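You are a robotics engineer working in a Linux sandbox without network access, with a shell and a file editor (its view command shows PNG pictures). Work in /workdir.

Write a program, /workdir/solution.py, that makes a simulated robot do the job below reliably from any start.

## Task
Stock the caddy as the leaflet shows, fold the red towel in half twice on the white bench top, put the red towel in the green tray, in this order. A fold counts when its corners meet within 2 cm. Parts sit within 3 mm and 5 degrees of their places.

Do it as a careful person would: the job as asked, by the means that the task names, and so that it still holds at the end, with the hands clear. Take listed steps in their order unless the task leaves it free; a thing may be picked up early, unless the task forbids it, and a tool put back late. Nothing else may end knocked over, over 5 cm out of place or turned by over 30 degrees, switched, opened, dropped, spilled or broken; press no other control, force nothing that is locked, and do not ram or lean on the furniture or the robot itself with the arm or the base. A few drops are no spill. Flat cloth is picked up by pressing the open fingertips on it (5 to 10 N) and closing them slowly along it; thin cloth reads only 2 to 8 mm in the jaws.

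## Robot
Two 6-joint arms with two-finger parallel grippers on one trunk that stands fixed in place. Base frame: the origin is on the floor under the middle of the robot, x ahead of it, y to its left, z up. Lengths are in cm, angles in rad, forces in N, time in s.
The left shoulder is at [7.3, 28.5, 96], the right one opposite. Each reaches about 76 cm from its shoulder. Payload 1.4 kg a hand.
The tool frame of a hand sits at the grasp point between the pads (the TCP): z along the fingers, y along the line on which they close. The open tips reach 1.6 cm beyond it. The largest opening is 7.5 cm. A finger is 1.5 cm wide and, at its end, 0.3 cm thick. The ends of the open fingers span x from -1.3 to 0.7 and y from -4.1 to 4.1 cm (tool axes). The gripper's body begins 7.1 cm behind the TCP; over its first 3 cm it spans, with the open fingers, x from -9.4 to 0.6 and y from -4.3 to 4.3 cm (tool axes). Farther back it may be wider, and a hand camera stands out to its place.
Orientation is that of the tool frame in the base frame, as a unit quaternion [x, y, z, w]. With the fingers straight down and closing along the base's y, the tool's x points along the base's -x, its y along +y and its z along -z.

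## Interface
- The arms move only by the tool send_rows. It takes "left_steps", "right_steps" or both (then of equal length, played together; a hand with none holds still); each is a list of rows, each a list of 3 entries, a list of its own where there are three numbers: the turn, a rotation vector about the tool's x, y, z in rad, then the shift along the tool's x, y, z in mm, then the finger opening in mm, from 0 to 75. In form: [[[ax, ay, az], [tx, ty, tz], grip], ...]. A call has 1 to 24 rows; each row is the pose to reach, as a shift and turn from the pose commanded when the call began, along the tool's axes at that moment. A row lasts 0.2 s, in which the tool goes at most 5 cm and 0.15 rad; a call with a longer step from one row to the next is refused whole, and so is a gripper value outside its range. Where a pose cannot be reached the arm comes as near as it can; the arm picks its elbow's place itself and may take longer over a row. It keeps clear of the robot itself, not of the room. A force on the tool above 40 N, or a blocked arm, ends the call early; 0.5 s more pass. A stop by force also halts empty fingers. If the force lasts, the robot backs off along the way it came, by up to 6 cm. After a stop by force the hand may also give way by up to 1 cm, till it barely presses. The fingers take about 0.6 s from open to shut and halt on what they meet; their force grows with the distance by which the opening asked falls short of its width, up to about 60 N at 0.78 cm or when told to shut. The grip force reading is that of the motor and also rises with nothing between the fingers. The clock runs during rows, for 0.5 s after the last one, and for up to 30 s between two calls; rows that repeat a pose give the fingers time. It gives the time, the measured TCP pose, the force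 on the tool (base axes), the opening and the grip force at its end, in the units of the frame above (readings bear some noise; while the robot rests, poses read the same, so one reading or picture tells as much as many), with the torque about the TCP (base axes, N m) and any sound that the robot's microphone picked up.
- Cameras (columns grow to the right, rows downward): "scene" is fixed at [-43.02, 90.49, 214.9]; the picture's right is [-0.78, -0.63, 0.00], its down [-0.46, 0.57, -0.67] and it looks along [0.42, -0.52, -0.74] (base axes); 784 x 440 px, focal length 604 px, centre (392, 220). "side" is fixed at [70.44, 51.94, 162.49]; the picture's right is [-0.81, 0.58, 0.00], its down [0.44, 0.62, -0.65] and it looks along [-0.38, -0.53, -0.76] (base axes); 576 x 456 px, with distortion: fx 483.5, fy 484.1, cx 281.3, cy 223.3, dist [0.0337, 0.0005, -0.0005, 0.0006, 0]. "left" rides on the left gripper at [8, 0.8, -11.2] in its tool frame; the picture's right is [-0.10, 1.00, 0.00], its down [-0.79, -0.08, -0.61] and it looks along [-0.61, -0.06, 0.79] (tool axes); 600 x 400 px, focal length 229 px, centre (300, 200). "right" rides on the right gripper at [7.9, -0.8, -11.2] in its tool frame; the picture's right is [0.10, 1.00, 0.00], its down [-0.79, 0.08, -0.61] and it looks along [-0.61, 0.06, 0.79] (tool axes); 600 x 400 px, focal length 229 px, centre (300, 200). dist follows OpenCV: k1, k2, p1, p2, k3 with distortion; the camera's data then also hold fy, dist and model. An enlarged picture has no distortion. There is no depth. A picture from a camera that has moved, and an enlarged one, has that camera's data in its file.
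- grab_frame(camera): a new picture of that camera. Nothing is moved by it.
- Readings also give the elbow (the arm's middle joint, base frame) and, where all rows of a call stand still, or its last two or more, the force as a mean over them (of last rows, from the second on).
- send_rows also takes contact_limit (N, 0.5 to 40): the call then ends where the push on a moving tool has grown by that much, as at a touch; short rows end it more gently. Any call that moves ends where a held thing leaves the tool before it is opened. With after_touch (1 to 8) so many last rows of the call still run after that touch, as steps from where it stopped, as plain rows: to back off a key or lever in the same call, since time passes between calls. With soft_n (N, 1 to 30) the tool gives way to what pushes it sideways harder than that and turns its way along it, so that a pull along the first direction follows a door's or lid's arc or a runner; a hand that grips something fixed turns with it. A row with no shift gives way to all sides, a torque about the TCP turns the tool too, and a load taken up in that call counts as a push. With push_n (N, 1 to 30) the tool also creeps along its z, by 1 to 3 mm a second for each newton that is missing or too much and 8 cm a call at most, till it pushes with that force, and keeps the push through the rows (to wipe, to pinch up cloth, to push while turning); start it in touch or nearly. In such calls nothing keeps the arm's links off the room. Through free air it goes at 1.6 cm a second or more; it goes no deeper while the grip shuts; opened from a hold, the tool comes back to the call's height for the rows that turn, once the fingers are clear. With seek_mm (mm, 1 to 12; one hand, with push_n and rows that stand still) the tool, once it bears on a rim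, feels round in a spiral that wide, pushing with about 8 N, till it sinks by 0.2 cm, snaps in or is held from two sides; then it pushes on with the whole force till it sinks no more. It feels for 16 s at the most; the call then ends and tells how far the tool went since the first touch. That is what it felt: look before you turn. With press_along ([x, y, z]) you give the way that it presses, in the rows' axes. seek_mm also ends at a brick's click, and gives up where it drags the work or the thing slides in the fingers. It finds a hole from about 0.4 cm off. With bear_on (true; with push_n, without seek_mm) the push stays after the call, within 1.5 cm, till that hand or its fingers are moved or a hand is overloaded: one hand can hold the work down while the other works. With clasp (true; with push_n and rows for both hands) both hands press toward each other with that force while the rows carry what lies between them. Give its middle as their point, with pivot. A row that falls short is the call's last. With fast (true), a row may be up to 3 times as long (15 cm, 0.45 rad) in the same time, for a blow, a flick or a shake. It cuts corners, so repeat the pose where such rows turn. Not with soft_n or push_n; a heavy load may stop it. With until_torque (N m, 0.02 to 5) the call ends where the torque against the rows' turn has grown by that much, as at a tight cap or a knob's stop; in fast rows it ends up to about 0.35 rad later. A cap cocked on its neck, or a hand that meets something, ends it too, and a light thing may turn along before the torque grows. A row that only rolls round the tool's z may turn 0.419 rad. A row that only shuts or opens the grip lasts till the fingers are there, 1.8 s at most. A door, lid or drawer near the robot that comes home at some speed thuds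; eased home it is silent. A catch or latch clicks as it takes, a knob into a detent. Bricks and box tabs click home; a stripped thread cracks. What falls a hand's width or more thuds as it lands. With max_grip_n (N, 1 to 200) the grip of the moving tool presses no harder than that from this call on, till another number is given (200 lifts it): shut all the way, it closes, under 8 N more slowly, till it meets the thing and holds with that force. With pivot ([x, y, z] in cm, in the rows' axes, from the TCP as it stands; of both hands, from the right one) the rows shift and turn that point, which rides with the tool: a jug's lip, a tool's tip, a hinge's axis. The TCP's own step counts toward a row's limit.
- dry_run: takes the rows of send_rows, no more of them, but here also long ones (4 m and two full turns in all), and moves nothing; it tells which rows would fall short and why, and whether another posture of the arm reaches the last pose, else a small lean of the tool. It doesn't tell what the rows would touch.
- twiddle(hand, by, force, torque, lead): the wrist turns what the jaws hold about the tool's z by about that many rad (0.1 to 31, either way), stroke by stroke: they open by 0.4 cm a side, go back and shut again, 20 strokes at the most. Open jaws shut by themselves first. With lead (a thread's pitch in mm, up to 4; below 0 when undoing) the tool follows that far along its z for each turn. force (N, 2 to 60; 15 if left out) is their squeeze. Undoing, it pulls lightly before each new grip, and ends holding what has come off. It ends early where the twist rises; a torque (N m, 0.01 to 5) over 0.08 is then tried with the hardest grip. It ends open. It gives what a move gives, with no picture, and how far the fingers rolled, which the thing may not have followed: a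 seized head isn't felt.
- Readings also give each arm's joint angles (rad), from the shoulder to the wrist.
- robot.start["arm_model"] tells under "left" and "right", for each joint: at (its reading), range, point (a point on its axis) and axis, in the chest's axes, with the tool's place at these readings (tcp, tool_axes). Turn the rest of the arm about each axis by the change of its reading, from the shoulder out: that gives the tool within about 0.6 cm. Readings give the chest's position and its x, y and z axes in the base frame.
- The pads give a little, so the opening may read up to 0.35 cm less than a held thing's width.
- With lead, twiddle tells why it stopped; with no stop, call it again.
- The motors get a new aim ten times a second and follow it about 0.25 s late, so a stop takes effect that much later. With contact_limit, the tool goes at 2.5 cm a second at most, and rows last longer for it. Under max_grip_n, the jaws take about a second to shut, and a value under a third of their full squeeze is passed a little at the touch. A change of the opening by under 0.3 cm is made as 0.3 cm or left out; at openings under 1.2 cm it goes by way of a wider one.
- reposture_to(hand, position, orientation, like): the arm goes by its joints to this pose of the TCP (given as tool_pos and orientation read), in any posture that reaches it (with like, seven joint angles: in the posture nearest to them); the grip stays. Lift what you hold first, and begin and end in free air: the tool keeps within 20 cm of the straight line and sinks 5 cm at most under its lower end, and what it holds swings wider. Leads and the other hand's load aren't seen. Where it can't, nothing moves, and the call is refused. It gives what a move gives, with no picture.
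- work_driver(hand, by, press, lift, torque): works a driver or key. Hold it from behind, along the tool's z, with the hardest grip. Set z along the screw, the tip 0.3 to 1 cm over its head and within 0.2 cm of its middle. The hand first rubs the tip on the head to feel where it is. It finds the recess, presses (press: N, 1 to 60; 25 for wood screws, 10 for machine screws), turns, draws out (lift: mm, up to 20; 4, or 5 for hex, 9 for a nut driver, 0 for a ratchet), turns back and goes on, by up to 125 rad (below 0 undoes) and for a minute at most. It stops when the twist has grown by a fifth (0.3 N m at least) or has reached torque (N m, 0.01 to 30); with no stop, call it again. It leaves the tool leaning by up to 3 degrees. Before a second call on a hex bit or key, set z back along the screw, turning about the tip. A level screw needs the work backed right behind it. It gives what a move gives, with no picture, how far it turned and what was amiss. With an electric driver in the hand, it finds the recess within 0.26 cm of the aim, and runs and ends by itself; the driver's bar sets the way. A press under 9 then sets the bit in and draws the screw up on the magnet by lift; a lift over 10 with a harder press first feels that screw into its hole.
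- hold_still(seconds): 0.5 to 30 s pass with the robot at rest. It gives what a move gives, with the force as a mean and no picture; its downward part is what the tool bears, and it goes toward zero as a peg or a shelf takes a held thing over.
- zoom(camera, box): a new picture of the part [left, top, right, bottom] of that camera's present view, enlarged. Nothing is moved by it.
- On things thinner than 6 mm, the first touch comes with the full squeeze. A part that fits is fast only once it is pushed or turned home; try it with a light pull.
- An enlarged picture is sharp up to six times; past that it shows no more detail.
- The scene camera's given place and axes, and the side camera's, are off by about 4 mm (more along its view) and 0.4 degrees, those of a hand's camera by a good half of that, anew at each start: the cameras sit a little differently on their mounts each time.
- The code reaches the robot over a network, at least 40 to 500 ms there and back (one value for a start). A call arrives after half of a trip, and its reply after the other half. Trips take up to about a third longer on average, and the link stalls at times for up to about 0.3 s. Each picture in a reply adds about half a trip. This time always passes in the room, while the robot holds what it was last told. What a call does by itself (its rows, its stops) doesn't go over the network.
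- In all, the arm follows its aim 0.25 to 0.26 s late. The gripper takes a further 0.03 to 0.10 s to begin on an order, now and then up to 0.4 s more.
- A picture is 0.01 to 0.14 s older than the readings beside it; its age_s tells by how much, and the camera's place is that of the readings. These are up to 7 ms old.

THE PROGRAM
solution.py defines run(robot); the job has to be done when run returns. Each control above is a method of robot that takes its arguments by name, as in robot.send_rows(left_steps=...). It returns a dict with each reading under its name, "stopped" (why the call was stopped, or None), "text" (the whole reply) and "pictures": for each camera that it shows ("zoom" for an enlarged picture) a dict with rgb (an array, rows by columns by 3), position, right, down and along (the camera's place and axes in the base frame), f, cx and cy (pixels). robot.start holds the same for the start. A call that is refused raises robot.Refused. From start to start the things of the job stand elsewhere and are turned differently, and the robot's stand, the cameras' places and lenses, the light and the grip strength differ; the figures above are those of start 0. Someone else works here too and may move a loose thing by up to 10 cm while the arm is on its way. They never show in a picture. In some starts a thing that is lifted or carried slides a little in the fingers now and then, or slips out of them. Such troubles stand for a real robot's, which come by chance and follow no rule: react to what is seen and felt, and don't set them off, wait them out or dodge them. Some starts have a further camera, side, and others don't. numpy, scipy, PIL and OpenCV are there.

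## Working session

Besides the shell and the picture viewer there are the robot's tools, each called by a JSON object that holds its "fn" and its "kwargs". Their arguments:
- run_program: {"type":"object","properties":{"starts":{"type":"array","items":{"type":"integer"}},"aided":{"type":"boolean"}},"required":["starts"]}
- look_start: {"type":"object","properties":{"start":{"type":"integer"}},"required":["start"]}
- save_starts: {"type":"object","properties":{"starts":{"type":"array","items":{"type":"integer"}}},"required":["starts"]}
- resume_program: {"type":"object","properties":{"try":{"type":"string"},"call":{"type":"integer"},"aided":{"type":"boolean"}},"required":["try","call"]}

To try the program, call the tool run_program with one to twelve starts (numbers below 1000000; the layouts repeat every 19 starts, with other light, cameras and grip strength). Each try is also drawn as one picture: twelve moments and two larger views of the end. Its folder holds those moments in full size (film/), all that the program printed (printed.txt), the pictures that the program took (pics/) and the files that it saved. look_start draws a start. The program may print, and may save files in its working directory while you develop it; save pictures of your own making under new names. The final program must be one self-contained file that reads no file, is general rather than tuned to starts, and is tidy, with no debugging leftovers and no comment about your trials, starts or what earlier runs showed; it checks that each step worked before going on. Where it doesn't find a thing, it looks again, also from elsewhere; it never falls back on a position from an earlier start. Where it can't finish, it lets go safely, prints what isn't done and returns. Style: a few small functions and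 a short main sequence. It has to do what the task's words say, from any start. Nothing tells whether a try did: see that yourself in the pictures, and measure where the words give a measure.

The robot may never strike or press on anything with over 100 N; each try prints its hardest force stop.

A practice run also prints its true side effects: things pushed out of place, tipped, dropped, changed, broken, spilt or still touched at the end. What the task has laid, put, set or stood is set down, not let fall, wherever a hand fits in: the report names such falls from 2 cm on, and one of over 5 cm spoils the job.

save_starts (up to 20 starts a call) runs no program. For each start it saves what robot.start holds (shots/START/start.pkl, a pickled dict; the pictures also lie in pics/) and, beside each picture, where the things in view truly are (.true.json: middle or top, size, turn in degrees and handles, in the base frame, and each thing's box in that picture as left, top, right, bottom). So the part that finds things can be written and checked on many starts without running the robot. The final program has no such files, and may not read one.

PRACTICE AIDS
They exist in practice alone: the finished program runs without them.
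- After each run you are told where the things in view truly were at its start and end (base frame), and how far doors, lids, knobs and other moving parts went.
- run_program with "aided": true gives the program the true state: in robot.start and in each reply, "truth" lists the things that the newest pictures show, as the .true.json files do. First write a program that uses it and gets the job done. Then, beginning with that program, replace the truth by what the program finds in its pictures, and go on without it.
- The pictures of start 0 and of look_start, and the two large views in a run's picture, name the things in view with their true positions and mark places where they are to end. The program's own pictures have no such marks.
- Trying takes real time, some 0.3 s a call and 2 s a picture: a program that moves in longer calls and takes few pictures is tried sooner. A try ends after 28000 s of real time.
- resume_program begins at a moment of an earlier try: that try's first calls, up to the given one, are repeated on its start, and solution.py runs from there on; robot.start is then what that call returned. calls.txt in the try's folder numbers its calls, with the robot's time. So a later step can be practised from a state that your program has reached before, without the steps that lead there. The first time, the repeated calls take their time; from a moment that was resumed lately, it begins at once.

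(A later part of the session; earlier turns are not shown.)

```bash
cd /workdir; cat src/d_items.py src/e_survey.py src/f_plan.py
```

```text
# ---------------------------------------------------------------- the things to stock

# Round things as cylinders from the label up, each (radius, bottom, top, coloured, rounding of the top edge).
# A wax block as half its thickness, half its length and its height.
ZINC = [(1.3, 1.35, 3.5, True, 0), (1.27, 4.7, 7.1, True, 0.2)]
STACKS = {"spray": [(1.75, 1.95, 7.4, True, 0), (1.085, 8.74, 10.9, False, 0.24)],
          "lotion": [(2.25, 2.44, 8.6, True, 0), (1.28, 10.22, 12.0, False, 0.24)],
          "horn": [(2.0, 1.74, 6.3, True, 0), (0.76, 7.6, 9.1, False, 0), (1.78, 12.48, 12.5, True, 0.02)],
          "yellow": ZINC, "blue": ZINC, "green": ZINC, "pink": ZINC}
WAX, WAX_BAND, WAX_ROUND = (1.11, 4.1, 5.5), 2.37, 0.42
GRIP_HEIGHT = {"spray": 6.6, "lotion": 7.7, "horn": 6.7, "grey": 5.3, "teal": 5.3,
               "yellow": 6.0, "blue": 6.0, "green": 6.0, "pink": 6.0}


def thickness(name):
    return 2 * (STACKS[name][0][0] if name in STACKS else WAX[0])


def height(name):
    return STACKS[name][-1][2] if name in STACKS else WAX[2]


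def gap(points, T, half, radius, top):
    """How far points are from an upright box with rounded edges."""
    p = apply(inv(T), points)
    flat = abs(p[..., :2]) - half
    both = np.stack([norm(np.maximum(flat, 0), axis=-1) + np.minimum(flat.max(-1), 0) - radius, p[..., 2] - top], -1)
    return norm(np.maximum(both, 0), axis=-1) + np.minimum(both.max(-1), 0)


def solids(name, T):
    if name in STACKS:
        return [(T, (0, 0), radius, min(top + 0.9, height(name))) for radius, _, top, *_ in STACKS[name]]
    return [(T, WAX[:2], 0, WAX[2])]


def round_outline(name, eye):
    """The edges of a round thing that are seen from a place in its frame."""
    parts = []
    for radius, bottom, top, coloured, rounding in STACKS[name]:
        colour, flank = name if coloured else None, np.degrees(np.arccos(min(radius / norm(eye[:2]), 1)))
        levels = np.linspace(bottom, top - rounding, 8 if parts else 16)
        N = np.repeat(np.c_[ray(heading(eye) + np.array([-flank, flank])), [0, 0]], len(levels), 0)
        sides = colour, segments(radius * N + np.tile(levels, 2)[:, None] * UP, UP), N
        N = np.c_[ray(heading(eye) + np.linspace(-0.85, 0.85, 20) * flank), np.zeros(20)]
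        hem = None if parts else name, segments(radius * N + bottom * UP, np.cross(N, UP)), np.tile(-UP, (20, 1))
        parts += [hem] if top - bottom < 1 else [sides] if parts and coloured else [sides, hem]
    N = np.c_[ray(heading(eye) + np.linspace(110, 250, 20)), np.zeros(20)]
    core = (radius - rounding) * N + (top - rounding) * UP
    return parts + [(colour, *rounded_edge(core, np.cross(N, UP), N + UP, rounding, eye))]


def rounded_edge(core, along, outward, rounding, eye):
    """The outline of an edge that is rounded about a line of points, and its normals."""
    N = unit(np.cross(along, core - eye))
    N *= np.sign((N * outward).sum(-1, keepdims=True))
    return segments(core + rounding * N, along), N


def wax_outline(name, eye):
    """The same for a wax block: its outline, and the borders of its band on the faces in sight."""
    axes, centre = np.eye(3), UP * WAX[2] / 2
    half = np.array(WAX) - centre
    faces = [(k, s) for k in range(3) for s in (-1, 1)]
    seen = [(k, s) for k, s in faces if s * (eye - centre)[k] > half[k] - WAX_ROUND]
    parts = []
    for k, s in seen:
        for j, t in [(j, t) for j, t in faces if j != k and (j, t) not in seen]:
            i, outward = 3 - j - k, s * axes[k] + t * axes[j]
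            run = np.linspace(-1, 1, int(5 * half[i]) + 2) * (half[i] - WAX_ROUND)
            core = centre + (half - WAX_ROUND) * outward + run[:, None] * axes[i]
            P, N = rounded_edge(core, axes[i], outward, WAX_ROUND, eye)
            banded = abs(core[:, 1]) < WAX_BAND
            parts += [(colour, P[which], N[which]) for colour, which in ((name, banded), (None, ~banded)) if which.any()]
        for t in (-1, 1) if k != 1 and s * (eye - centre)[k] > half[k] + 2 else ():
            run = np.linspace(-1, 1, 10)[:, None] * (half[2 - k] - WAX_ROUND) * axes[2 - k]
            border = centre + s * half * axes[k] + t * WAX_BAND * axes[1] + run
            parts.append((name, segments(border, axes[2 - k]), np.tile(t * axes[1], (10, 1))))
    return parts


def item_outline(name, T=np.eye(4)):
    """The outline of a thing that has the pose T in the frame to be fitted."""
    def outline(eye):
        parts = (round_outline if name in STACKS else wax_outline)(name, apply(inv(T), eye))
        return [(colour, apply(T, P), N @ T[:3, :3].T) for colour, P, N in parts]
    return outline


def hull(name, T, margin=0.0, bottom=0.0):
    """Points round a thing, from some height up."""
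    if name not in STACKS:
        x, y = np.add(WAX[:2], margin)
        return apply(T, grid([-x, x], [-y, y], [bottom, WAX[2] + margin]).reshape(-1, 3))
    rings = [(STACKS[name][0][0], bottom)] + [(radius, min(top + 0.9, height(name))) for radius, _, top, *_ in STACKS[name]]
    return apply(T, [(*(radius + margin) * d, z) for radius, z in rings for d in ray(np.arange(0, 360, 20))])


def round_evidence(view, name, feet, yaw):
    """How much a round thing seems to stand at each place, and how much of it is in sight there."""
    radius, bottom, top, *_ = STACKS[name][0]
    top = height(name) if STACKS[name] is ZINC else top
    toward = unit((view.T[:3, 3] - feet) * [1, 1, 0])
    aside = np.cross(UP, toward)

    def look(spots):
        uv = view.project(np.stack([feet + a * toward + b * aside + z * UP for a, b, z in spots], 1))
        return view.sample(view.like(name), uv).mean(1), view.clear(uv).mean(1)

    levels = np.linspace(bottom + 0.5, top - 0.3, 5)
    inner, seen = look([(a * radius, b * radius, z) for a, b in ((1, 0), (0.5, 0.7), (0.5, -0.7)) for z in levels])
    flanks, _ = look([(0, b * (radius + 0.7), z) for b in (-1, 1) for z in levels])
    ends, _ = look([(radius + 0.5, 0, 0), (-STACKS[name][-1][0] - 0.5, 0, height(name) + 0.5)])
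    return inner - 0.8 * flanks - 0.4 * ends, seen


def wax_evidence(view, name, feet, yaw):
    """The same for a wax block: a coloured band between two pale ends."""
    R = standing((0, 0), yaw)[:3, :3]
    face = np.sign((view.T[:3, 3] - feet) @ R[:, 0])[:, None] * R[:, 0]

    def look(image, ys):
        spots = [feet + face * x + y * R[:, 1] + z * UP for y in ys for x, z in ((-0.5, 5.5), (0.5, 5.5), (1.1, 4.7))]
        uv = view.project(np.stack(spots, 1))
        return view.sample(image, uv).mean(1), view.clear(uv).mean(1)

    band, seen = look(view.like(name), (-1.6, 0, 1.6))
    dark, _ = look(view.light, (-1.6, 0, 1.6))
    pale = np.minimum(*[look(view.like("pale"), (s * 2.9, s * 3.5))[0] for s in (-1, 1)])
    light = np.minimum(*[look(view.light, (s * 2.9, s * 3.5))[0] for s in (-1, 1)])
    return np.sqrt(band) * pale * np.clip((light - dark) / 0.45, 0, 1), seen


def candidates(views, name, places, count):
    """The poses among the places, well apart, at which the views show most of a thing's colours."""
    feet = np.c_[places, np.full(len(places), BENCH)]
    middle = feet + UP * 5
    feet = feet[sum(view.sample(view.like(name), view.project(middle[:, None]))[:, 0] for view in views) > 0.15]
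    if not len(feet):
        return []
    yaws, scores = [0] if name in STACKS else range(0, 180, 10), []
    for yaw in yaws:
        found = np.array([(round_evidence if name in STACKS else wax_evidence)(view, name, feet, yaw) for view in views])
        weight = np.clip(found[:, 1] * 2.5 - 1.5, 0, 1)
        scores.append((found[:, 0] * weight).sum(0) / (weight.sum(0) + 0.5))
    scores, poses = np.array(scores), []
    while len(poses) < count and scores.max() > 0.1:
        k, i = np.unravel_index(scores.argmax(), scores.shape)
        poses.append(standing(feet[i], yaws[k]))
        scores[:, norm(feet - feet[i], axis=1) < 1.6] = 0
    return poses


def fit_standing(view, name, T):
    """Fit a thing that stands near a pose. Returns its pose and the share of its edges that fit."""
    spread = [0.006, 0.006, 0 if name in STACKS else 0.15, 1.0, 1.0, 0.15]
    x, _, share = fit_outline(view, item_outline(name), T, np.diag(np.square(spread)), 0.7)
    F = nudged(T, x)
    middle = apply(F, UP * GRIP_HEIGHT[name])
    return standing(middle, heading(F[:, 0])), share


def in_sight(view, name, T):
    return view.clear(view.project(hull(name, T))).mean() > 0.75


def search_item(views, name, places, count=3):
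    """The pose among the places at which a thing's edges fit the views best, and how well they do."""
    best = 0.0, None
    for T in candidates(views, name, places, count):
        fits = [fit_standing(view, name, T) for view in views if in_sight(view, name, T)]
        for F, _ in fits:
            alike = [(G, share) for G, share in fits if norm(G[:2, 3] - F[:2, 3]) < 0.8]
            score = sum(share for _, share in alike) / (0.5 + 0.5 * len(fits))
            best = max(best, (score, max(alike, key=lambda fit: fit[1])[0]), key=lambda option: option[0])
    return best[::-1]


# ---------------------------------------------------------------- looking about

TRAVEL = 98.0


def bearing(hand, place):
    return heading(np.subtract(place[:2], FOOT[hand][:2, 3]))


def viewpoint(hand, target, turn, tilt, z):
    """A tool pose at height z whose camera has the target ahead of the fingers, turned and tilted as near as can be."""
    for share in (1, 0.75, 0.5, 0.25, 0):
        for more in range(tilt, tilt + 35 if share else 70, 4):
            yaw = bearing(hand, target) + share * turn
            T = tool((0, 0, z), yaw, more)
            eye = apply(T, (8, 0, -11.2))
            ahead = (eye[2] - target[2]) * np.tan(np.radians(more + 13))
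            T = shifted(T, [*(target[:2] - ahead * ray(yaw) - eye[:2]), 0])
            if reachable(hand, T):
                return T
    raise Failed(f"the {hand} hand finds no place from which to see {np.round(target)}")


def rise(rig, hands):
    """Go straight up, clear of everything."""
    low = {hand: rig.at(hand) for hand in hands if rig.at(hand)[2, 3] < TRAVEL - 2.5}
    return low and rig.move({hand: [within_reach(hand, raised(T, min(T[2, 3] + up, TRAVEL))) for up in (3, 7, 30)]
                             for hand, T in low.items()}, 15)


def travel(rig, goals):
    return rise(rig, goals) or rig.move({hand: [T] for hand, T in goals.items()}, 22, by_joints=True)


def parked(hand):
    return tool((24, 40 * SIDE[hand], 102), 25 * SIDE[hand], 15)


def seat(rig, name, z=-POCKET_DEPTH):
    """The pose of a thing in its pocket, or with its foot at some other height over the rim."""
    return rig.caddy() @ pose((*POCKETS[name][:2], z))


def caddy_bounds(rig):
    return apply(rig.caddy(), grid([-9.5, 9.5], [-11, 11], [0]).reshape(-1, 3))


def find_caddy(rig, filled=()):
    """Search the bench for the caddy: with the cameras as they stand, then from other places."""
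    for place in (None, (50, -35), (50, 0), (65, -45), (38, -30)):
        if place:
            target = np.array([*place, BENCH])
            travel(rig, {"left": parked("left"), "right": viewpoint("right", target, 0, 15, 101)})
        for camera in [camera for camera in ("scene", "side", "right") if camera in rig.lenses]:
            view = rig.look(camera)
            for yaws in (range(-24, 25, 6), range(30, 331, 6)):
                T, score = search_caddy(view, filled, (52, -12), 42, yaws)
                if score > 0.45:
                    return rig.reset("caddy", [*T[:2, 3], heading(T[:, 0])])
    raise Failed("the caddy is not to be seen")


def hide_stock(rig, view, filled):
    for name in filled:
        view.hide(hull(name, seat(rig, name), 0.2, POCKET_DEPTH))


def learn_from_caddy(rig, camera, filled=()):
    view = rig.look(camera, caddy_bounds(rig))
    yaw = heading(rig.caddy()[:, 0])
    guess, score = search_caddy(view, filled, rig.caddy()[:2, 3], 6, yaw + np.arange(-9, 10, 1.5))
    hide_stock(rig, view, filled)
    return score > 0.3 and rig.learn(view, guess) > 0.3


def calibrate(rig):
    """Look at the caddy from several sides with each hand, to learn where the hands and cameras truly are."""
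    views = {"right": [(0, 22, 97), (50, 18, 95), (15, 40, 95), (-35, 25, 96), (65, 30, 97)],
             "left": [(0, 40, 100), (-28, 45, 97), (-15, 30, 103)]}
    for hand, other in (("right", "left"), ("left", "right")):
        for turn, tilt, z in views[hand]:
            centre = rig.caddy()[:3, 3]
            travel(rig, {hand: viewpoint(hand, centre, turn, tilt, z), other: parked(other)})
            learn_from_caddy(rig, hand)
    travel(rig, {hand: parked(hand) for hand in SIDE})
    for camera in set(rig.lenses) - set(SIDE):
        learn_from_caddy(rig, camera)


def survey(rig, names):
    """Where these things stand on the bench: seen from before the caddy, and from elsewhere if need be."""
    places = grid(np.arange(16, 74, 0.5), np.arange(-72, 12, 0.5), [BENCH]).reshape(-1, 3)
    places = places[gap(places, rig.caddy(), CADDY[:2], 0, 0) > 0.5, :2]
    views, found = [], {}
    for spots in ([(-20, 19), (-21, 1), (-20, -16)], [(-7, -20), (-14, -6), (-6, 22)], [(-26, -12), (-26, 14), (-12, 32)]):
        for spot in spots:
            target = np.r_[np.maximum(rig.caddy()[:2, 3] + spot, [24, -60]), BENCH]
            travel(rig, {"right": viewpoint("right", target, -0.6 * bearing("right", target), 8, 100)})
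            views.append(rig.look("right"))
        for name in sorted(names, key=lambda name: name == "grey"):
            if found.get(name, (None, 0))[1] < 0.8:
                T, score = found[name] = search_item(views, name, places)
                places = places[norm(places - T[:2, 3], axis=1) > 3.5] if score >= 0.8 else places
        if min(score for _, score in found.values()) >= 0.8:
            break
    return {name: T for name, (T, score) in found.items() if score > 0.55}


# ---------------------------------------------------------------- planning a grasp

PLATE = (pose((4, 0, 0)), (12, 45), 0, 86.0)
POST = {hand: (FOOT[hand], (0, 0), 7.0, 5.0) for hand in SIDE}


def clearance(rig, T, opening, things):
    """How near the right hand comes to the things, the caddy, the robot's plate and the room behind and beside them."""
    points, caddy = apply(T, hand_points("right", opening)), rig.caddy()
    boxes = [solid for name, at in things.items() for solid in solids(name, at)]
    boxes += [PLATE, POST["right"], (caddy, CADDY[:2], 0, 0)]
    wrist = apply(T, np.negative(TCP))
    arm = np.r_[points, [wrist + [*(12 * ray(bearing("right", wrist))), 0] @ np.diag([T[2, 2] ** 2] * 3)]]
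    behind = caddy[0, 3] + 12 + 0.5 * (arm[:, 2] - BENCH) - arm[:, 0]
    beside = arm[:, 1] - (caddy[1, 3] - 33)
    return min(behind.min(), beside.min(), *(gap(points, *box).min() for box in boxes))


def merit(rig, T, opening, things):
    """How good a tool pose is: clear of things first, with an easy wrist second."""
    q = joints("right", T)
    return min(clearance(rig, T, opening, things), 1.5) - 0.06 * q[5] ** 2 - 0.1 * (q[4] - np.pi / 2) ** 2


def best_pose(rig, name, at, hold, opening, things, rise=0.0):
    """The best tool pose for a thing that is at a pose and is held so; a round thing may be turned any way."""
    best = -np.inf, None
    for turn in range(0, 360, 10 if name in STACKS else 180):
        upright = at @ pose(turn=UP * np.radians(turn)) @ hold
        try:
            above = within_reach("right", shifted(upright, UP * rise), 0 if name in STACKS else 20, at[:3, 3], [0])
            T = within_reach("right", shifted(above, -UP * rise), 0 if name in STACKS else 6, at[:3, 3], [0])
        except Failed:
            continue
        score = merit(rig, T, opening, things) - 0.05 * angle_between(T, upright)
        best = max(best, (score, T), key=lambda option: option[0])
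    return best


def plan_grasp(rig, name, things):
    """The tool pose at which to take a thing so that it can also be put in its pocket."""
    others = {other: at for other, at in things.items() if other != name}
    best = -np.inf, None
    for tilt in range(0, 57, 7):
        hold = tool((0, 0, GRIP_HEIGHT[name]), 90, tilt)
        take, T = best_pose(rig, name, things[name], hold, thickness(name) + 1.8, others, 3)
        put, _ = best_pose(rig, name, seat(rig, name), hold, thickness(name) + 0.8, others, 5)
        score = min(take, put) + 0.3 * max(take, put) - 0.01 * abs(tilt - (21 if name in STACKS else 10))
        best = max(best, (score, T), key=lambda option: option[0])
    if best[0] < -0.6:
        raise Failed(f"the hand has no room to take the {name} thing")
    return best[1]
```

```bash
cd /workdir; cat src/g_stock.py src/i_cloth.py dev/e5.py dev/wr.py dev/xlog.py
```

```text
# ---------------------------------------------------------------- stocking the caddy

def stands_near(view, name, T, span):
    """The pose of a thing if it stands within a span of this one, else None."""
    axis = np.arange(-span, span + 0.1, 0.4)
    fits = fit_standing(view, name, T), search_item([view], name, T[:2, 3] + grid(axis, axis).reshape(-1, 2))
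    found, score = max(fits, key=lambda fit: fit[1])
    return found if score > 0.5 else None


def holds(rig, name):
    return abs(rig.width("right") - thickness(name)) < 0.5


def take(rig, name, things):
    """Grip a thing where it stands. Returns its pose in the tool's frame, or None if it was not there."""
    grasp = plan_grasp(rig, name, things)
    above = within_reach("right", shifted(grasp, UP * (height(name) - GRIP_HEIGHT[name] + 3.5)))
    rig.opening["right"] = thickness(name) + 1.8
    if travel(rig, {"right": within_reach("right", raised(above, TRAVEL))}) or rig.move({"right": [above]}):
        return None
    found = stands_near(rig.look("right", hull(name, things[name], 2.5)), name, things[name], 1.6)
    if found is None:
        return None
    turn = 0 if name in STACKS else (heading(found[:, 0]) - heading(things[name][:, 0]) + 90) % 180 - 90
    grasp = shifted(turned(grasp, UP * np.radians(turn), things[name][:3, 3]), (found - things[name])[:3, 3])
    things[name] = found
    for up in (height(name) - GRIP_HEIGHT[name] + 2.2, 1.0, 0.0):
        if rig.move({"right": [within_reach("right", shifted(grasp, UP * up))]}, 8):
            return None
    rig.grip(["right"], [0], max_grip_n=40)
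    if not holds(rig, name):
        rig.grip(["right"], [thickness(name) + 1.8])
        return None
    held = inv(rig.at("right")) @ found
    across = apply(held, UP * GRIP_HEIGHT[name])[1]
    return shifted(held, (0, -across, 0))


def see_held(rig, view, name, held):
    """The held thing's pose in the tool's frame, which may have slid or swung in the fingers; None if not seen."""
    T, prior = rig.at("right"), np.diag(np.square([0.015, 0.1, 0.015, 0.5, 0.2, 0.5]))
    best = 0.0, None
    for swing, slide in grid([0, -0.12, 0.12, -0.26, 0.26, -0.42, 0.42], [0, 0.9, 1.8]).reshape(-1, 2):
        guess = pose(turn=(0, swing, 0)) @ held @ pose(-UP * slide)
        x, _, share = fit_outline(view, item_outline(name, guess), T, prior, 0.45)
        best = max(best, (share, pose(x[3:], x[:3]) @ guess), key=lambda option: option[0])
        if share > 0.62:
            break
    return best[1] if best[0] > 0.35 else None


def sight(rig, name, held, filled):
    """Look past the held thing at the caddy. Returns the thing's pose in the tool's frame, or None if the caddy is gone."""
    near = apply(seat(rig, name, 0), grid([-6, 6], [-6, 6], [0]).reshape(-1, 3))
    view = rig.look("right", np.r_[hull(name, rig.at("right") @ held, 0.5), near])
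    free = view.free.copy()
    view.hide(hull(name, rig.at("right") @ held, 0.3))
    hide_stock(rig, view, filled)
    if rig.learn(view, nudge=0.1) < 0.5:
        return None
    view.free = free
    seen = see_held(rig, view, name, held)
    return held if seen is None else seen


def over_pocket(rig, name, held, aim, z):
    """The tool pose, turned about as the aim is, that has the held thing's foot at a height over its pocket's rim."""
    at = seat(rig, name, z)
    step = 1 if name in STACKS else 180
    options = [at @ pose(turn=UP * np.radians(turn)) @ inv(held) for turn in range(0, 360, step)]
    T = max(options, key=lambda T: np.trace(T[:3, :3].T @ aim[:3, :3]))
    return within_reach("right", T, pivot=at[:3, 3])


def foot(rig, name, held):
    return apply(inv(seat(rig, name, 0)) @ rig.at("right") @ held, (0, 0, 0))


def lower_in(rig, name, held, aim, aside):
    """Lower the held thing by steps, each making up for the miss of the one before. Tells whether it went in."""
    for z in (1.5, 0.9, 0.4, -0.3, -0.7, -0.9):
        if rig.move({"right": [shifted(over_pocket(rig, name, held, aim, z), aside)]}, 5):
            return False
        if foot(rig, name, held)[2] < -0.7:
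            break
    left = foot(rig, name, held)[2] + POCKET_DEPTH
    if left > POCKET_DEPTH - 0.5:
        return False
    rig.send({"right": [rig.read("right"), shifted(rig.read("right"), -UP * (left + 0.1))]})
    return foot(rig, name, held)[2] < 0.9 - POCKET_DEPTH


def approach(rig, name, held, aim, filled):
    """Bring the held thing close over its pocket. Returns its pose in the tool's frame, or None if the caddy is gone."""
    if norm(foot(rig, name, held)[:2]) > 2:
        pocket = seat(rig, name, 0)[:3, 3]
        turn = np.clip(heading(-aim[:, 0]) - bearing("right", pocket), -35, 35)
        travel(rig, {"right": viewpoint("right", pocket - [3, 0, 0], turn, 18, TRAVEL + 2)})
        held = sight(rig, name, held, filled) if holds(rig, name) else held
        if held is None or not holds(rig, name):
            return held
        travel(rig, {"right": within_reach("right", raised(over_pocket(rig, name, held, aim, 0), TRAVEL))})
    rig.move({"right": [over_pocket(rig, name, held, aim, 2.8)]}, 10)
    rig.move({"right": [over_pocket(rig, name, held, aim, 2.1)]}, 5)
    return sight(rig, name, held, filled)


def put_in(rig, name, held, things, filled):
    """Carry the held thing to its pocket and set it in. Tells whether it went in."""
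    others = {other: T for other, T in things.items() if other != name}
    for aside in [(0, 0), (0, 0), (-0.15, 0), (0.15, 0), (0, 0.15), (0, -0.15), (-0.3, 0), (0.3, 0)]:
        _, aim = best_pose(rig, name, seat(rig, name), inv(held), thickness(name) + 0.8, others, 5)
        if aim is None or not holds(rig, name):
            return False
        seen = approach(rig, name, held, aim, filled)
        if seen is None:
            refind_caddy(rig, things, filled)
            continue
        held = seen
        if holds(rig, name) and lower_in(rig, name, held, aim, standing((0, 0), heading(-aim[:, 0]))[:3, :2] @ aside):
            rig.grip(["right"], [thickness(name) + 1.0] * 2)
            return True
        rig.move({"right": [within_reach("right", shifted(rig.at("right"), UP * 4))]}, 8)
    return False


def refind_caddy(rig, things, filled):
    travel(rig, {"right": parked("right")})
    find_caddy(rig, filled)
    for turn in (30, -20):
        travel(rig, {"right": viewpoint("right", rig.caddy()[:3, 3], turn, 20, 101)})
        learn_from_caddy(rig, "right", filled)
    things.update({name: seat(rig, name) for name in filled})


def is_seated(rig, name):
    """Rise from a pocket and see, from there or from beside it, whether its thing stands in it."""
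    T, prior = seat(rig, name), np.diag(np.square([0.05, 0.05, 0.02, 0.3, 0.3, 0.5]))
    rise(rig, ["right"])
    for turn in (None, 30, -30):
        if turn:
            travel(rig, {"right": viewpoint("right", T[:3, 3], turn, 20, TRAVEL + 2)})
        x, _, share = fit_outline(rig.look("right", hull(name, T, 2.0)), item_outline(name), T, prior, 0.5)
        if share > 0.35 and norm(x[3:]) < 1.0 and norm(x[:2]) < 0.12:
            return True
    return False


def stock_caddy(rig):
    things, filled = survey(rig, list(POCKETS)), []
    for name in POCKETS:
        for _ in range(4):
            held = take(rig, name, things) if name in things else None
            if held is not None and put_in(rig, name, held, things, filled) and is_seated(rig, name):
                break
            if holds(rig, name):
                raise Failed(f"the {name} thing does not go into its pocket")
            rig.opening["right"] = 7.5
            things = {**survey(rig, [other for other in POCKETS if other not in filled]),
                      **{other: things[other] for other in filled}}
        else:
            raise Failed(f"the {name} thing is not in its pocket")
        things[name] = seat(rig, name)
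        filled.append(name)


# ---------------------------------------------------------------- handling cloth

def jaws(hand, xy, lift, yaw, lean=0.0, most=60):
    """The tool pose with the fingertips over a place, as upright as reach and the robot's body allow; None if there is none."""
    tip = np.array([*xy[:2], BENCH + lift])
    for tilt in sorted(range(-16, most + 1, 2), key=lambda tilt: abs(tilt - 4)):
        T = tool((0, 0, 0), yaw, tilt, lean)
        T = shifted(T, tip + UP * 0.6 * abs(np.sin(np.radians(tilt))) - apply(T, (0, 0, 1.6)))
        if reachable(hand, T) and min(gap(apply(T, hand_points(hand, 4)), *box).min() for box in (PLATE, POST[hand])) > 2.5:
            return T
    return None


def fingertips(hand, xy, lift, yaw, lean=0.0):
    """The same, with the yaw giving way toward the arm's own direction where it must."""
    toward = (bearing(hand, xy) - yaw + 180) % 360 - 180
    for share in np.arange(0, 1.01, 0.1):
        T = jaws(hand, xy, lift, yaw + share * toward, lean * (1 - share), 70 if abs(toward) * (1 - share) < 35 else 40)
        if T is not None:
            return T
    raise Failed(f"{np.round(xy)} is out of the {hand} hand's reach")


def tips(rig, hand):
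    return apply(rig.at(hand), (0, 0, 1.6))


def hover(rig, spots, opening, lift=6):
    """Bring each hand's open fingers over its spot, given as a place and a yaw."""
    for hand in spots:
        rig.opening[hand] = opening
    if any(norm(tips(rig, hand)[:2] - xy) > 6 for hand, (xy, _) in spots.items()):
        travel(rig, {hand: fingertips(hand, xy, 19, yaw) for hand, (xy, yaw) in spots.items()})
    rig.move({hand: [fingertips(hand, xy, lift, yaw)] for hand, (xy, yaw) in spots.items()}, 15)


def pinch(rig, spots, opening, depth=1.8):
    """Press the fingertips on the cloth, close them along it and lift a little. Tells whether each hand holds some."""
    for lift in (2.0, -depth):
        rig.move({hand: [fingertips(hand, xy, lift, yaw)] for hand, (xy, yaw) in spots.items()}, 7)
    if rig.grip(spots, [*np.arange(opening - 0.5, 0.9, -0.5), 0], max_grip_n=200):
        rig.move({hand: [shifted(rig.at(hand), -UP * depth)] for hand in spots}, 10)
        rig.grip(spots, [0])
    rig.move({hand: [shifted(rig.at(hand), UP * (depth + 2.5))] for hand in spots}, 7)
    return all(rig.width(hand) > 0.13 for hand in spots)


def let_go(rig, hands, opening=3.0, back=(0, 0)):
    rig.grip(hands, list(np.linspace(0, opening, 4)[1:]))
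    rig.move({hand: [within_reach(hand, shifted(rig.at(hand), [*back, 4]))] for hand in hands}, 6)
    rise(rig, hands)

def corners(rig):
    t=[t for t in rig.now['truth'] if t['name']=='red towel']
    if t: rig.tw=t[0]
    return apply(rig.off,rig.tw['own_corners'])
def report(rig,tag,cams=()):
    C=corners(rig);rig.tag=tag;rig.extra=dict(off=rig.off)
    for c in cams:
        if c in rig.lenses: rig.look(c,None if c in SIDE and rig.width(c)<7.2 else grid([C[:,0].min()-12,C[:,0].max()+14],[C[:,1].min()-12,C[:,1].max()+14],[74,max(80,tips(rig,'left')[2] if rig.width('left')<2.5 else 0)]).reshape(-1,3))
    C=corners(rig);rig.say(tag,'w',rig.width('left'),rig.width('right'),' | '.join(' '.join('%.1f'%v for v in c) for c in C),rig.tw['lies_open'],rig.tw['top_z'],'tips',*[tips(rig,h).round(1) for h in SIDE if rig.width(h)<2.5])
    return C
def overview(rig,tag,m=None):
    C=corners(rig);m=np.array([(C[:,0].min()+C[:,0].max())/2-6,C[:,1].mean(),74]) if m is None else np.r_[m,74]
    for h in SIDE: rig.opening[h]=7.5
    travel(rig,{'left':viewpoint('left',m,-.5*bearing('left',m),12,103),'right':getattr(rig,'obs',parked('right'))});return report(rig,tag,('left','side')+(('right',) if hasattr(rig,'obs') else ()))
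def lay_path(L,lam,drag=1.):
    return [(L+2+5*drag,L+3,0),(L+1+3*drag,L-1,0),(L-3,L-5,.3*lam),(L*.42,L*.36,.7*lam),(2.5,3.2,lam),(0,1.6,lam)]
def x_towel(rig,s,var):
    B=apply(rig.off,[*TAB[s]['B'],74]);yc=B[1]-1;xf=max(B[0]-33.5,25.5);x0=max(B[0]-33,27)
    Y={'left':-45,'right':45}
    def both(x,z,w,lean=0): return {h:fingertips(h,(x,yc+SIDE[h]*w/2),z,Y[h],SIDE[h]*lean) for h in SIDE}
    def run_(L,speed=11): return rig.move({h:[l[h] for l in L] for h in SIDE},speed)
    C=overview(rig,'start');m=np.array(apply(rig.off,rig.tw['centre']))
    u=unit((C[0]-C[3])[:2]);v=np.array([u[1],-u[0]])
    for h,k,ins,op in (('left',0,var['in0'],3.6),('right',3,1.6,4.0)):
        C=corners(rig);d=unit((m-C[k])[:2]);xy=C[k][:2]+ins*d;sp={h:(xy,np.clip(heading(d),-50,50))}
        hover(rig,sp,op);report(rig,'over '+h,(h,))
        pinch(rig,sp,op);report(rig,'pinched '+h)
        if h=='left': rig.move({h:[fingertips(h,xy+u*max(2,22-norm(C[0]-C[3])),3,heading(v),-20)]},8)
    def spread():
        run_([both(x0+6,16,min(33,norm(tips(rig,'left')-tips(rig,'right'))+8)),both(x0+8,31,33)])
        for k in range(7):
            a=norm(tips(rig,'left')-tips(rig,'right'));run_([both(x0+8,31,a+1.4)],5);b=norm(tips(rig,'left')-tips(rig,'right'))
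            if b-a<.7 or b>38.2: break
        w=b-.5;run_([both(x0+8,31,b-1.2)],5);report(rig,'hang1',('side',))
        run_([both(xf+31,30,w)]);run_([both(xf+27,25,w),both(xf+15,13,w),both(xf+5,3.5,w),both(xf+1.8,1.2,w)]);report(rig,'laid1')
        run_([both(xf+1.3,.5,w)],5);let_go(rig,SIDE,3,(-1.5,0));return overview(rig,'flat1')
    C=spread()
    def repinch(C,iu):
        near=C[[0,3]];G={}
        for k,h in enumerate(SIDE):
            u=unit((near[1-k]-near[k])[:2]);v=np.array([-u[1],u[0]])*SIDE[h];G[h]=(near[k][:2]+iu*(u+v),heading(u+v))
        hover(rig,G,var['op1']);report(rig,'over2',SIDE);pinch(rig,G,var['op1']);report(rig,'lift2')
    if var['f1']=='M':
        if rig.tw['lies_open']<.97: repinch(C,1.1);C=spread()
        E={'left':(C[0]+C[1])[:2]/2,'right':(C[2]+C[3])[:2]/2};u=unit(E['left']-E['right'])
        G={h:(E[h]-SIDE[h]*u*1.6,heading(-SIDE[h]*u)) for h in SIDE};w=norm(E['left']-E['right'])-3.2;Y={'left':-90,'right':90}
        hover(rig,G,4.5);pinch(rig,G,4.5);report(rig,'lift2',SIDE)
        xm=(E['left'][0]+E['right'][0])/2;run_([both(xm,8,w),both(xm,17,w)],8);report(rig,'hang2',('side','left','right'))
        run_([both(xf+7+d,z,w,l) for d,z,l in lay_path(13,30)],9);report(rig,'fold1 held',('side',))
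        let_go(rig,SIDE,4.5,(-4,0))
    else:
        iu=var['iu'];repinch(C,iu);w=40.4-2*iu-.4;xs=max(x0-3,24)
        run_([both(x0+6,12,w),both(x0+4,31.5,w),both(xs,29.5,w)]);report(rig,'hang2',('side',))
        run_([both(xs+2,24.5,w),both(xs+var['drag'],21,w),both(xs+var['drag']+11,11,w)]);C=report(rig,'half',('side','left','right'))
        def over(d,z):
            C=corners(rig);low=C[[1,2]];u=unit((low[0]-low[1])[:2]);v=np.array([u[1],-u[0]])
            return {h:fingertips(h,low.mean(0)[:2]+SIDE[h]*w/2*u+v*d,z,Y[h]) for h in SIDE}
        run_([over(11,10.5),over(7,7)],8);report(rig,'near',('left','right'))
        run_([over(3,3.5),over(iu-.4,1.8)],6);report(rig,'above');run_([over(iu-.4,.8)],5);report(rig,'fold1 held')
        let_go(rig,SIDE,3,(-1,0))
    C=overview(rig,'fold1');rig.say('F1',(C[0]-C[1]).round(1),(C[3]-C[2]).round(1))
    L=C[:2].mean(0)[:2];R=C[2:].mean(0)[:2];u=unit(L-R);v=np.array([u[1],-u[0]])*(-1 if var['f1']=='M' else 1)
    p=(L+R)/2+var['al']*v;yaw=heading(u)-90;sp={'left':(p,yaw)};op=var['op2']
    rig.obs=viewpoint('right',np.r_[p+[0,8],80],0,48,96);travel(rig,{'right':rig.obs})
    hover(rig,sp,op);report(rig,'over3',('left',));pinch(rig,sp,op);report(rig,'lift3',('left','right'))
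    rig.move({'left':[fingertips('left',p,10,yaw),fingertips('left',p,22,yaw)]},8);report(rig,'hang3',('right','side','left'))
    a=ray(var['dir']);E=np.array([x0+8,B[1]+14]) if var['dir']<135 else np.array([x0+6,B[1]+10]);sg=1 if var['dir']<135 else -1;yaw=var['dir']-90*sg
    P=[fingertips('left',E+0-a*d,z,yaw,-sg*l) for d,z,l in lay_path(17,30)]
    rig.move({'left':P[:1]},12);report(rig,'hang4',('right',));rig.move({'left':P[1:]},8);report(rig,'fold2 held',('right','side'))
    if var['t']!='keep':
        let_go(rig,['left'],5,a*5);C=overview(rig,'fold2',E-a*8-[4,0]);rig.say('F2',(C-C.mean(0)).round(1).tolist())
        lam,op=var['t'],7.0;yaw=var['dir']-90;K=E+a*((C.mean(0)[:2]-E)@a+18.3)
        if jaws('left',K,3,yaw,-lam,20) is None: yaw+=180;lam=-lam;rig.say('flip')
        def face(depth,z,w):
            c=np.r_[-a*np.cos(np.radians(lam)),abs(np.sin(np.radians(lam)))];t=np.r_[K-a*depth,z]+c*(w/2+.3)
            return fingertips('left',t[:2],t[2],yaw,-lam)
        rig.opening['left']=op;travel(rig,{'left':face(-3,14,op)});rig.move({'left':[face(-3,2,op)]},10);rig.move({'left':[face(-2.5,-.5,op)]},5);report(rig,'over4',('right',))
        d=1.5 if abs(lam)>45 else .5 if abs(lam)>25 else -.5
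        rig.move({'left':[face(d,-.5,op)]},4);report(rig,'under4',('right','left'))
        W=[6.3,5.6,4.9,4.2,3.5,2.8,2.1,1.4];T0=rig.read('left');F0=face(d,0,op)
        rig.send({'left':[T0]+[shifted(T0,(face(d+.25*(op-w),0,w)-F0)[:3,3]) for w in W+[1.4]]},W+[0]);report(rig,'pinch4',('right','left'))
        p=tips(rig,'left')[:2];rig.move({'left':[fingertips('left',p-a*d_,z,yaw,-lam*f) for d_,z,f in ((1,5,.8),(7,13,.4),(13,24,0))]},8)
    else:
        p=tips(rig,'left')[:2];rig.move({'left':[fingertips('left',p-a*d_,z,yaw,-sg*30*f) for d_,z,f in ((1,5,.8),(7,13,.4),(13,24,0))]},8)
    report(rig,'lift4',('right','side'))
    tr=B[:2]+[-17,36];E=tr+[-7,0];a=ray(180);y2=90 if -45<(yaw+180)%360-180 else -90;sg=np.sign(y2)
    P=[fingertips('left',E-a*d,z+.4,y2,-sg*l) for d,z,l in [(19.5,23,0)]+lay_path(17,28,.2)[1:]]
    rig.move({'left':[fingertips('left',(tips(rig,'left')[:2]+tr)/2,24,(yaw+y2)/2 if abs(yaw-y2)<180 else y2)]+P[:1]},12);report(rig,'hang5',('side',))
    rig.move({'left':P[1:]},8);report(rig,'tray held',('side',))
    let_go(rig,['left'],4.5,a*2);C=overview(rig,'end',tr-[3,0]);rig.say('END',(C-C.mean(0)).round(1).tolist(),'tray',tr)
ST=[18,2,0,15,9,12,14,7,3,5,6,8]
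def VAR(s):
    i=ST.index(s%19)
    return dict(in0=[1.0,1.3][i%2],f1='HHM'[i%3],iu=[1.3,1.0][i//3%2],op1=[4.5,3.6][i//3%2],drag=[9,12][i//6],op2=[5.5,7][i//2%2],al=[7,5.5][i//4%2],dir=180 if i in(1,4,8) else 95,t=[55,35,'keep',55,12,68][i%6])
def run(robot):
    rig=Rig(robot);s=layout(robot)
    try:
        rig.tag='find';find_caddy(rig);rig.tag='cal';calibrate(rig)
        rig.off=rig.caddy()@inv(standing(np.add(TAB[s]['B'],[-8.5,-37.5]),0,77));rig.say('layout',s,VAR(s),rig.off[:2,3])
        try: stock_caddy(rig);rig.say('STOCKED')
        except Failed as e: rig.say('FAILED',e);travel(rig,{'right':tool((20,-70,98),-70,10)});rig.grip(['right'],[7.5])
        travel(rig,{'right':parked('right')});x_towel(rig,s,VAR(s))
    except Exception: rig.say(traceback.format_exc())

KIND={'horn':'signal horn','lotion':'sun lotion bottle','spray':'sting spray can','teal':'lesson wax block','grey':'lesson wax block'}
def true_rel(rig,name):
    "true centre of the nearest such item, relative to its seat's centre, in the true caddy frame"
    tr=rig.now.get('truth') or [];c=[t for t in tr if t['name']=='lesson caddy' and 'centre' in t]
    if c: rig.tc=standing(c[0]['centre'],c[0]['yaw']+90,77)
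    c=[t for t in tr if t['name']==KIND.get(name,'face zinc stick')]
    if not c or not hasattr(rig,'tc'): return None
    f=lambda t:apply(inv(rig.tc),t['centre'])-[*POCKETS[name][:2],height(name)/2]
    t=min(c,key=lambda t:norm(f(t)[:2]));return f(t),t['tilt']
def wrap(fn,before=None,after=None):
    f=globals()[fn]
    def g(*a,**k):
        if before: before(*a,**k)
        r=f(*a,**k)
        if after: after(r,*a,**k)
        return r
    globals()[fn]=g
def _tag(t):
    def b(rig,name=None,*a,**k): rig.tag=t;rig.extra['name']=name if isinstance(name,str) else None
    return b
wrap('survey',_tag('survey'),lambda r,rig,names:rig.say('survey',{k:v[:2,3].round(1).tolist() for k,v in r.items()}))
def _tk(rig,name,things): rig.tag='take';rig.extra=dict(name=name,things=dict(things))
wrap('take',_tk,lambda r,rig,name,things:rig.say('take',name,r is not None,rig.width('right'),rig.now['right_gripper_force'],'moved',(things[name]-rig.extra['things'][name])[:2,3],'tilt',round(np.degrees(np.arcsin(-rig.at('right')[2,0])))))
def _sb(rig,name,held,filled): rig.tag='sight';rig.extra.update(name=name,item=held,filled=list(filled))
def _sa(r,rig,name,held,filled):
    if r is None: return rig.say('  sight NO CADDY')
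    I=inv(seat(rig,name,0))@rig.at('right')@r;t=true_rel(rig,name)
    rig.say('  sight','NOITEM' if r is held else '','foot',foot(rig,name,r),'dheld',(r-held)[:3,3],round(angle_between(r,held),1),'err',t and apply(I,UP*height(name)/2)-UP*height(name)/2-t[0],'tilt',round(np.degrees(np.arccos(min(I[2,2],1))),1),t and t[1])
wrap('sight',_sb,_sa)
def _lb(rig,name,held,aim,aside): rig.trace=lambda:foot(rig,name,held);rig.traced=[]
def _la(r,rig,name,held,aim,aside): rig.trace=None;rig.say('  lower',r,' '.join(str(v) for v in rig.traced[-5:]),len(rig.traced),'true',true_rel(rig,name))
wrap('lower_in',_lb,_la)
wrap('is_seated',_tag('seated'),lambda r,rig,name:rig.say('  seated',r,true_rel(rig,name)))
wrap('refind_caddy',lambda rig,*a:rig.say('REFIND'))



# ---- development only
import pickle, time, os, traceback
np.set_printoptions(precision=2, suppress=True, linewidth=200)
_Rig = Rig
class Rig(_Rig):
    def __init__(s, robot):
        _Rig.__init__(s, robot); s.n = 0; s.tag = ''; s.t0 = time.time(); s.truth = robot.start.get('truth', []); s.extra = {}
    def view(s, camera, picture):
        v = _Rig.view(s, camera, picture)
        p = dict(picture); p['rgb'] = None
        with open('views.pkl', 'ab') as f:
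            pickle.dump(dict(n=s.n, tag=s.tag, cam=camera, pic=p, png=cv2.imencode('.png', picture['rgb'])[1], T=v.T, white=v.white, errors=s.errors.copy(), doubt=s.doubt.copy(), mounts=s.mounts,
                             now={k: x for k, x in s.now.items() if k not in ('pictures', 'arm_model')}, truth=s.now.get('truth'), extra=dict(s.extra), at={h: s.at(h) for h in SIDE}), f)
        s.n += 1
        return v
    def send(s, paths, openings=None, **o):
        r = _Rig.send(s, paths, openings, **o)
        if r: s.say('STOP', r[:110])
        for l in s.now['text'].split('\n'):
            if 'out of reach' in l or 'sound' in l or 'heard' in l: s.say('NOTE', l[:5], l[-110:], s.tag)
        if getattr(s,'trace',None): s.traced.append(s.trace())
        return r
    def say(s, *a):
        with open('log.txt','a') as f: print(f"[{s.now['t']:.0f} {time.time()-s.t0:.0f} p{s.n}]", *a, file=f)
```

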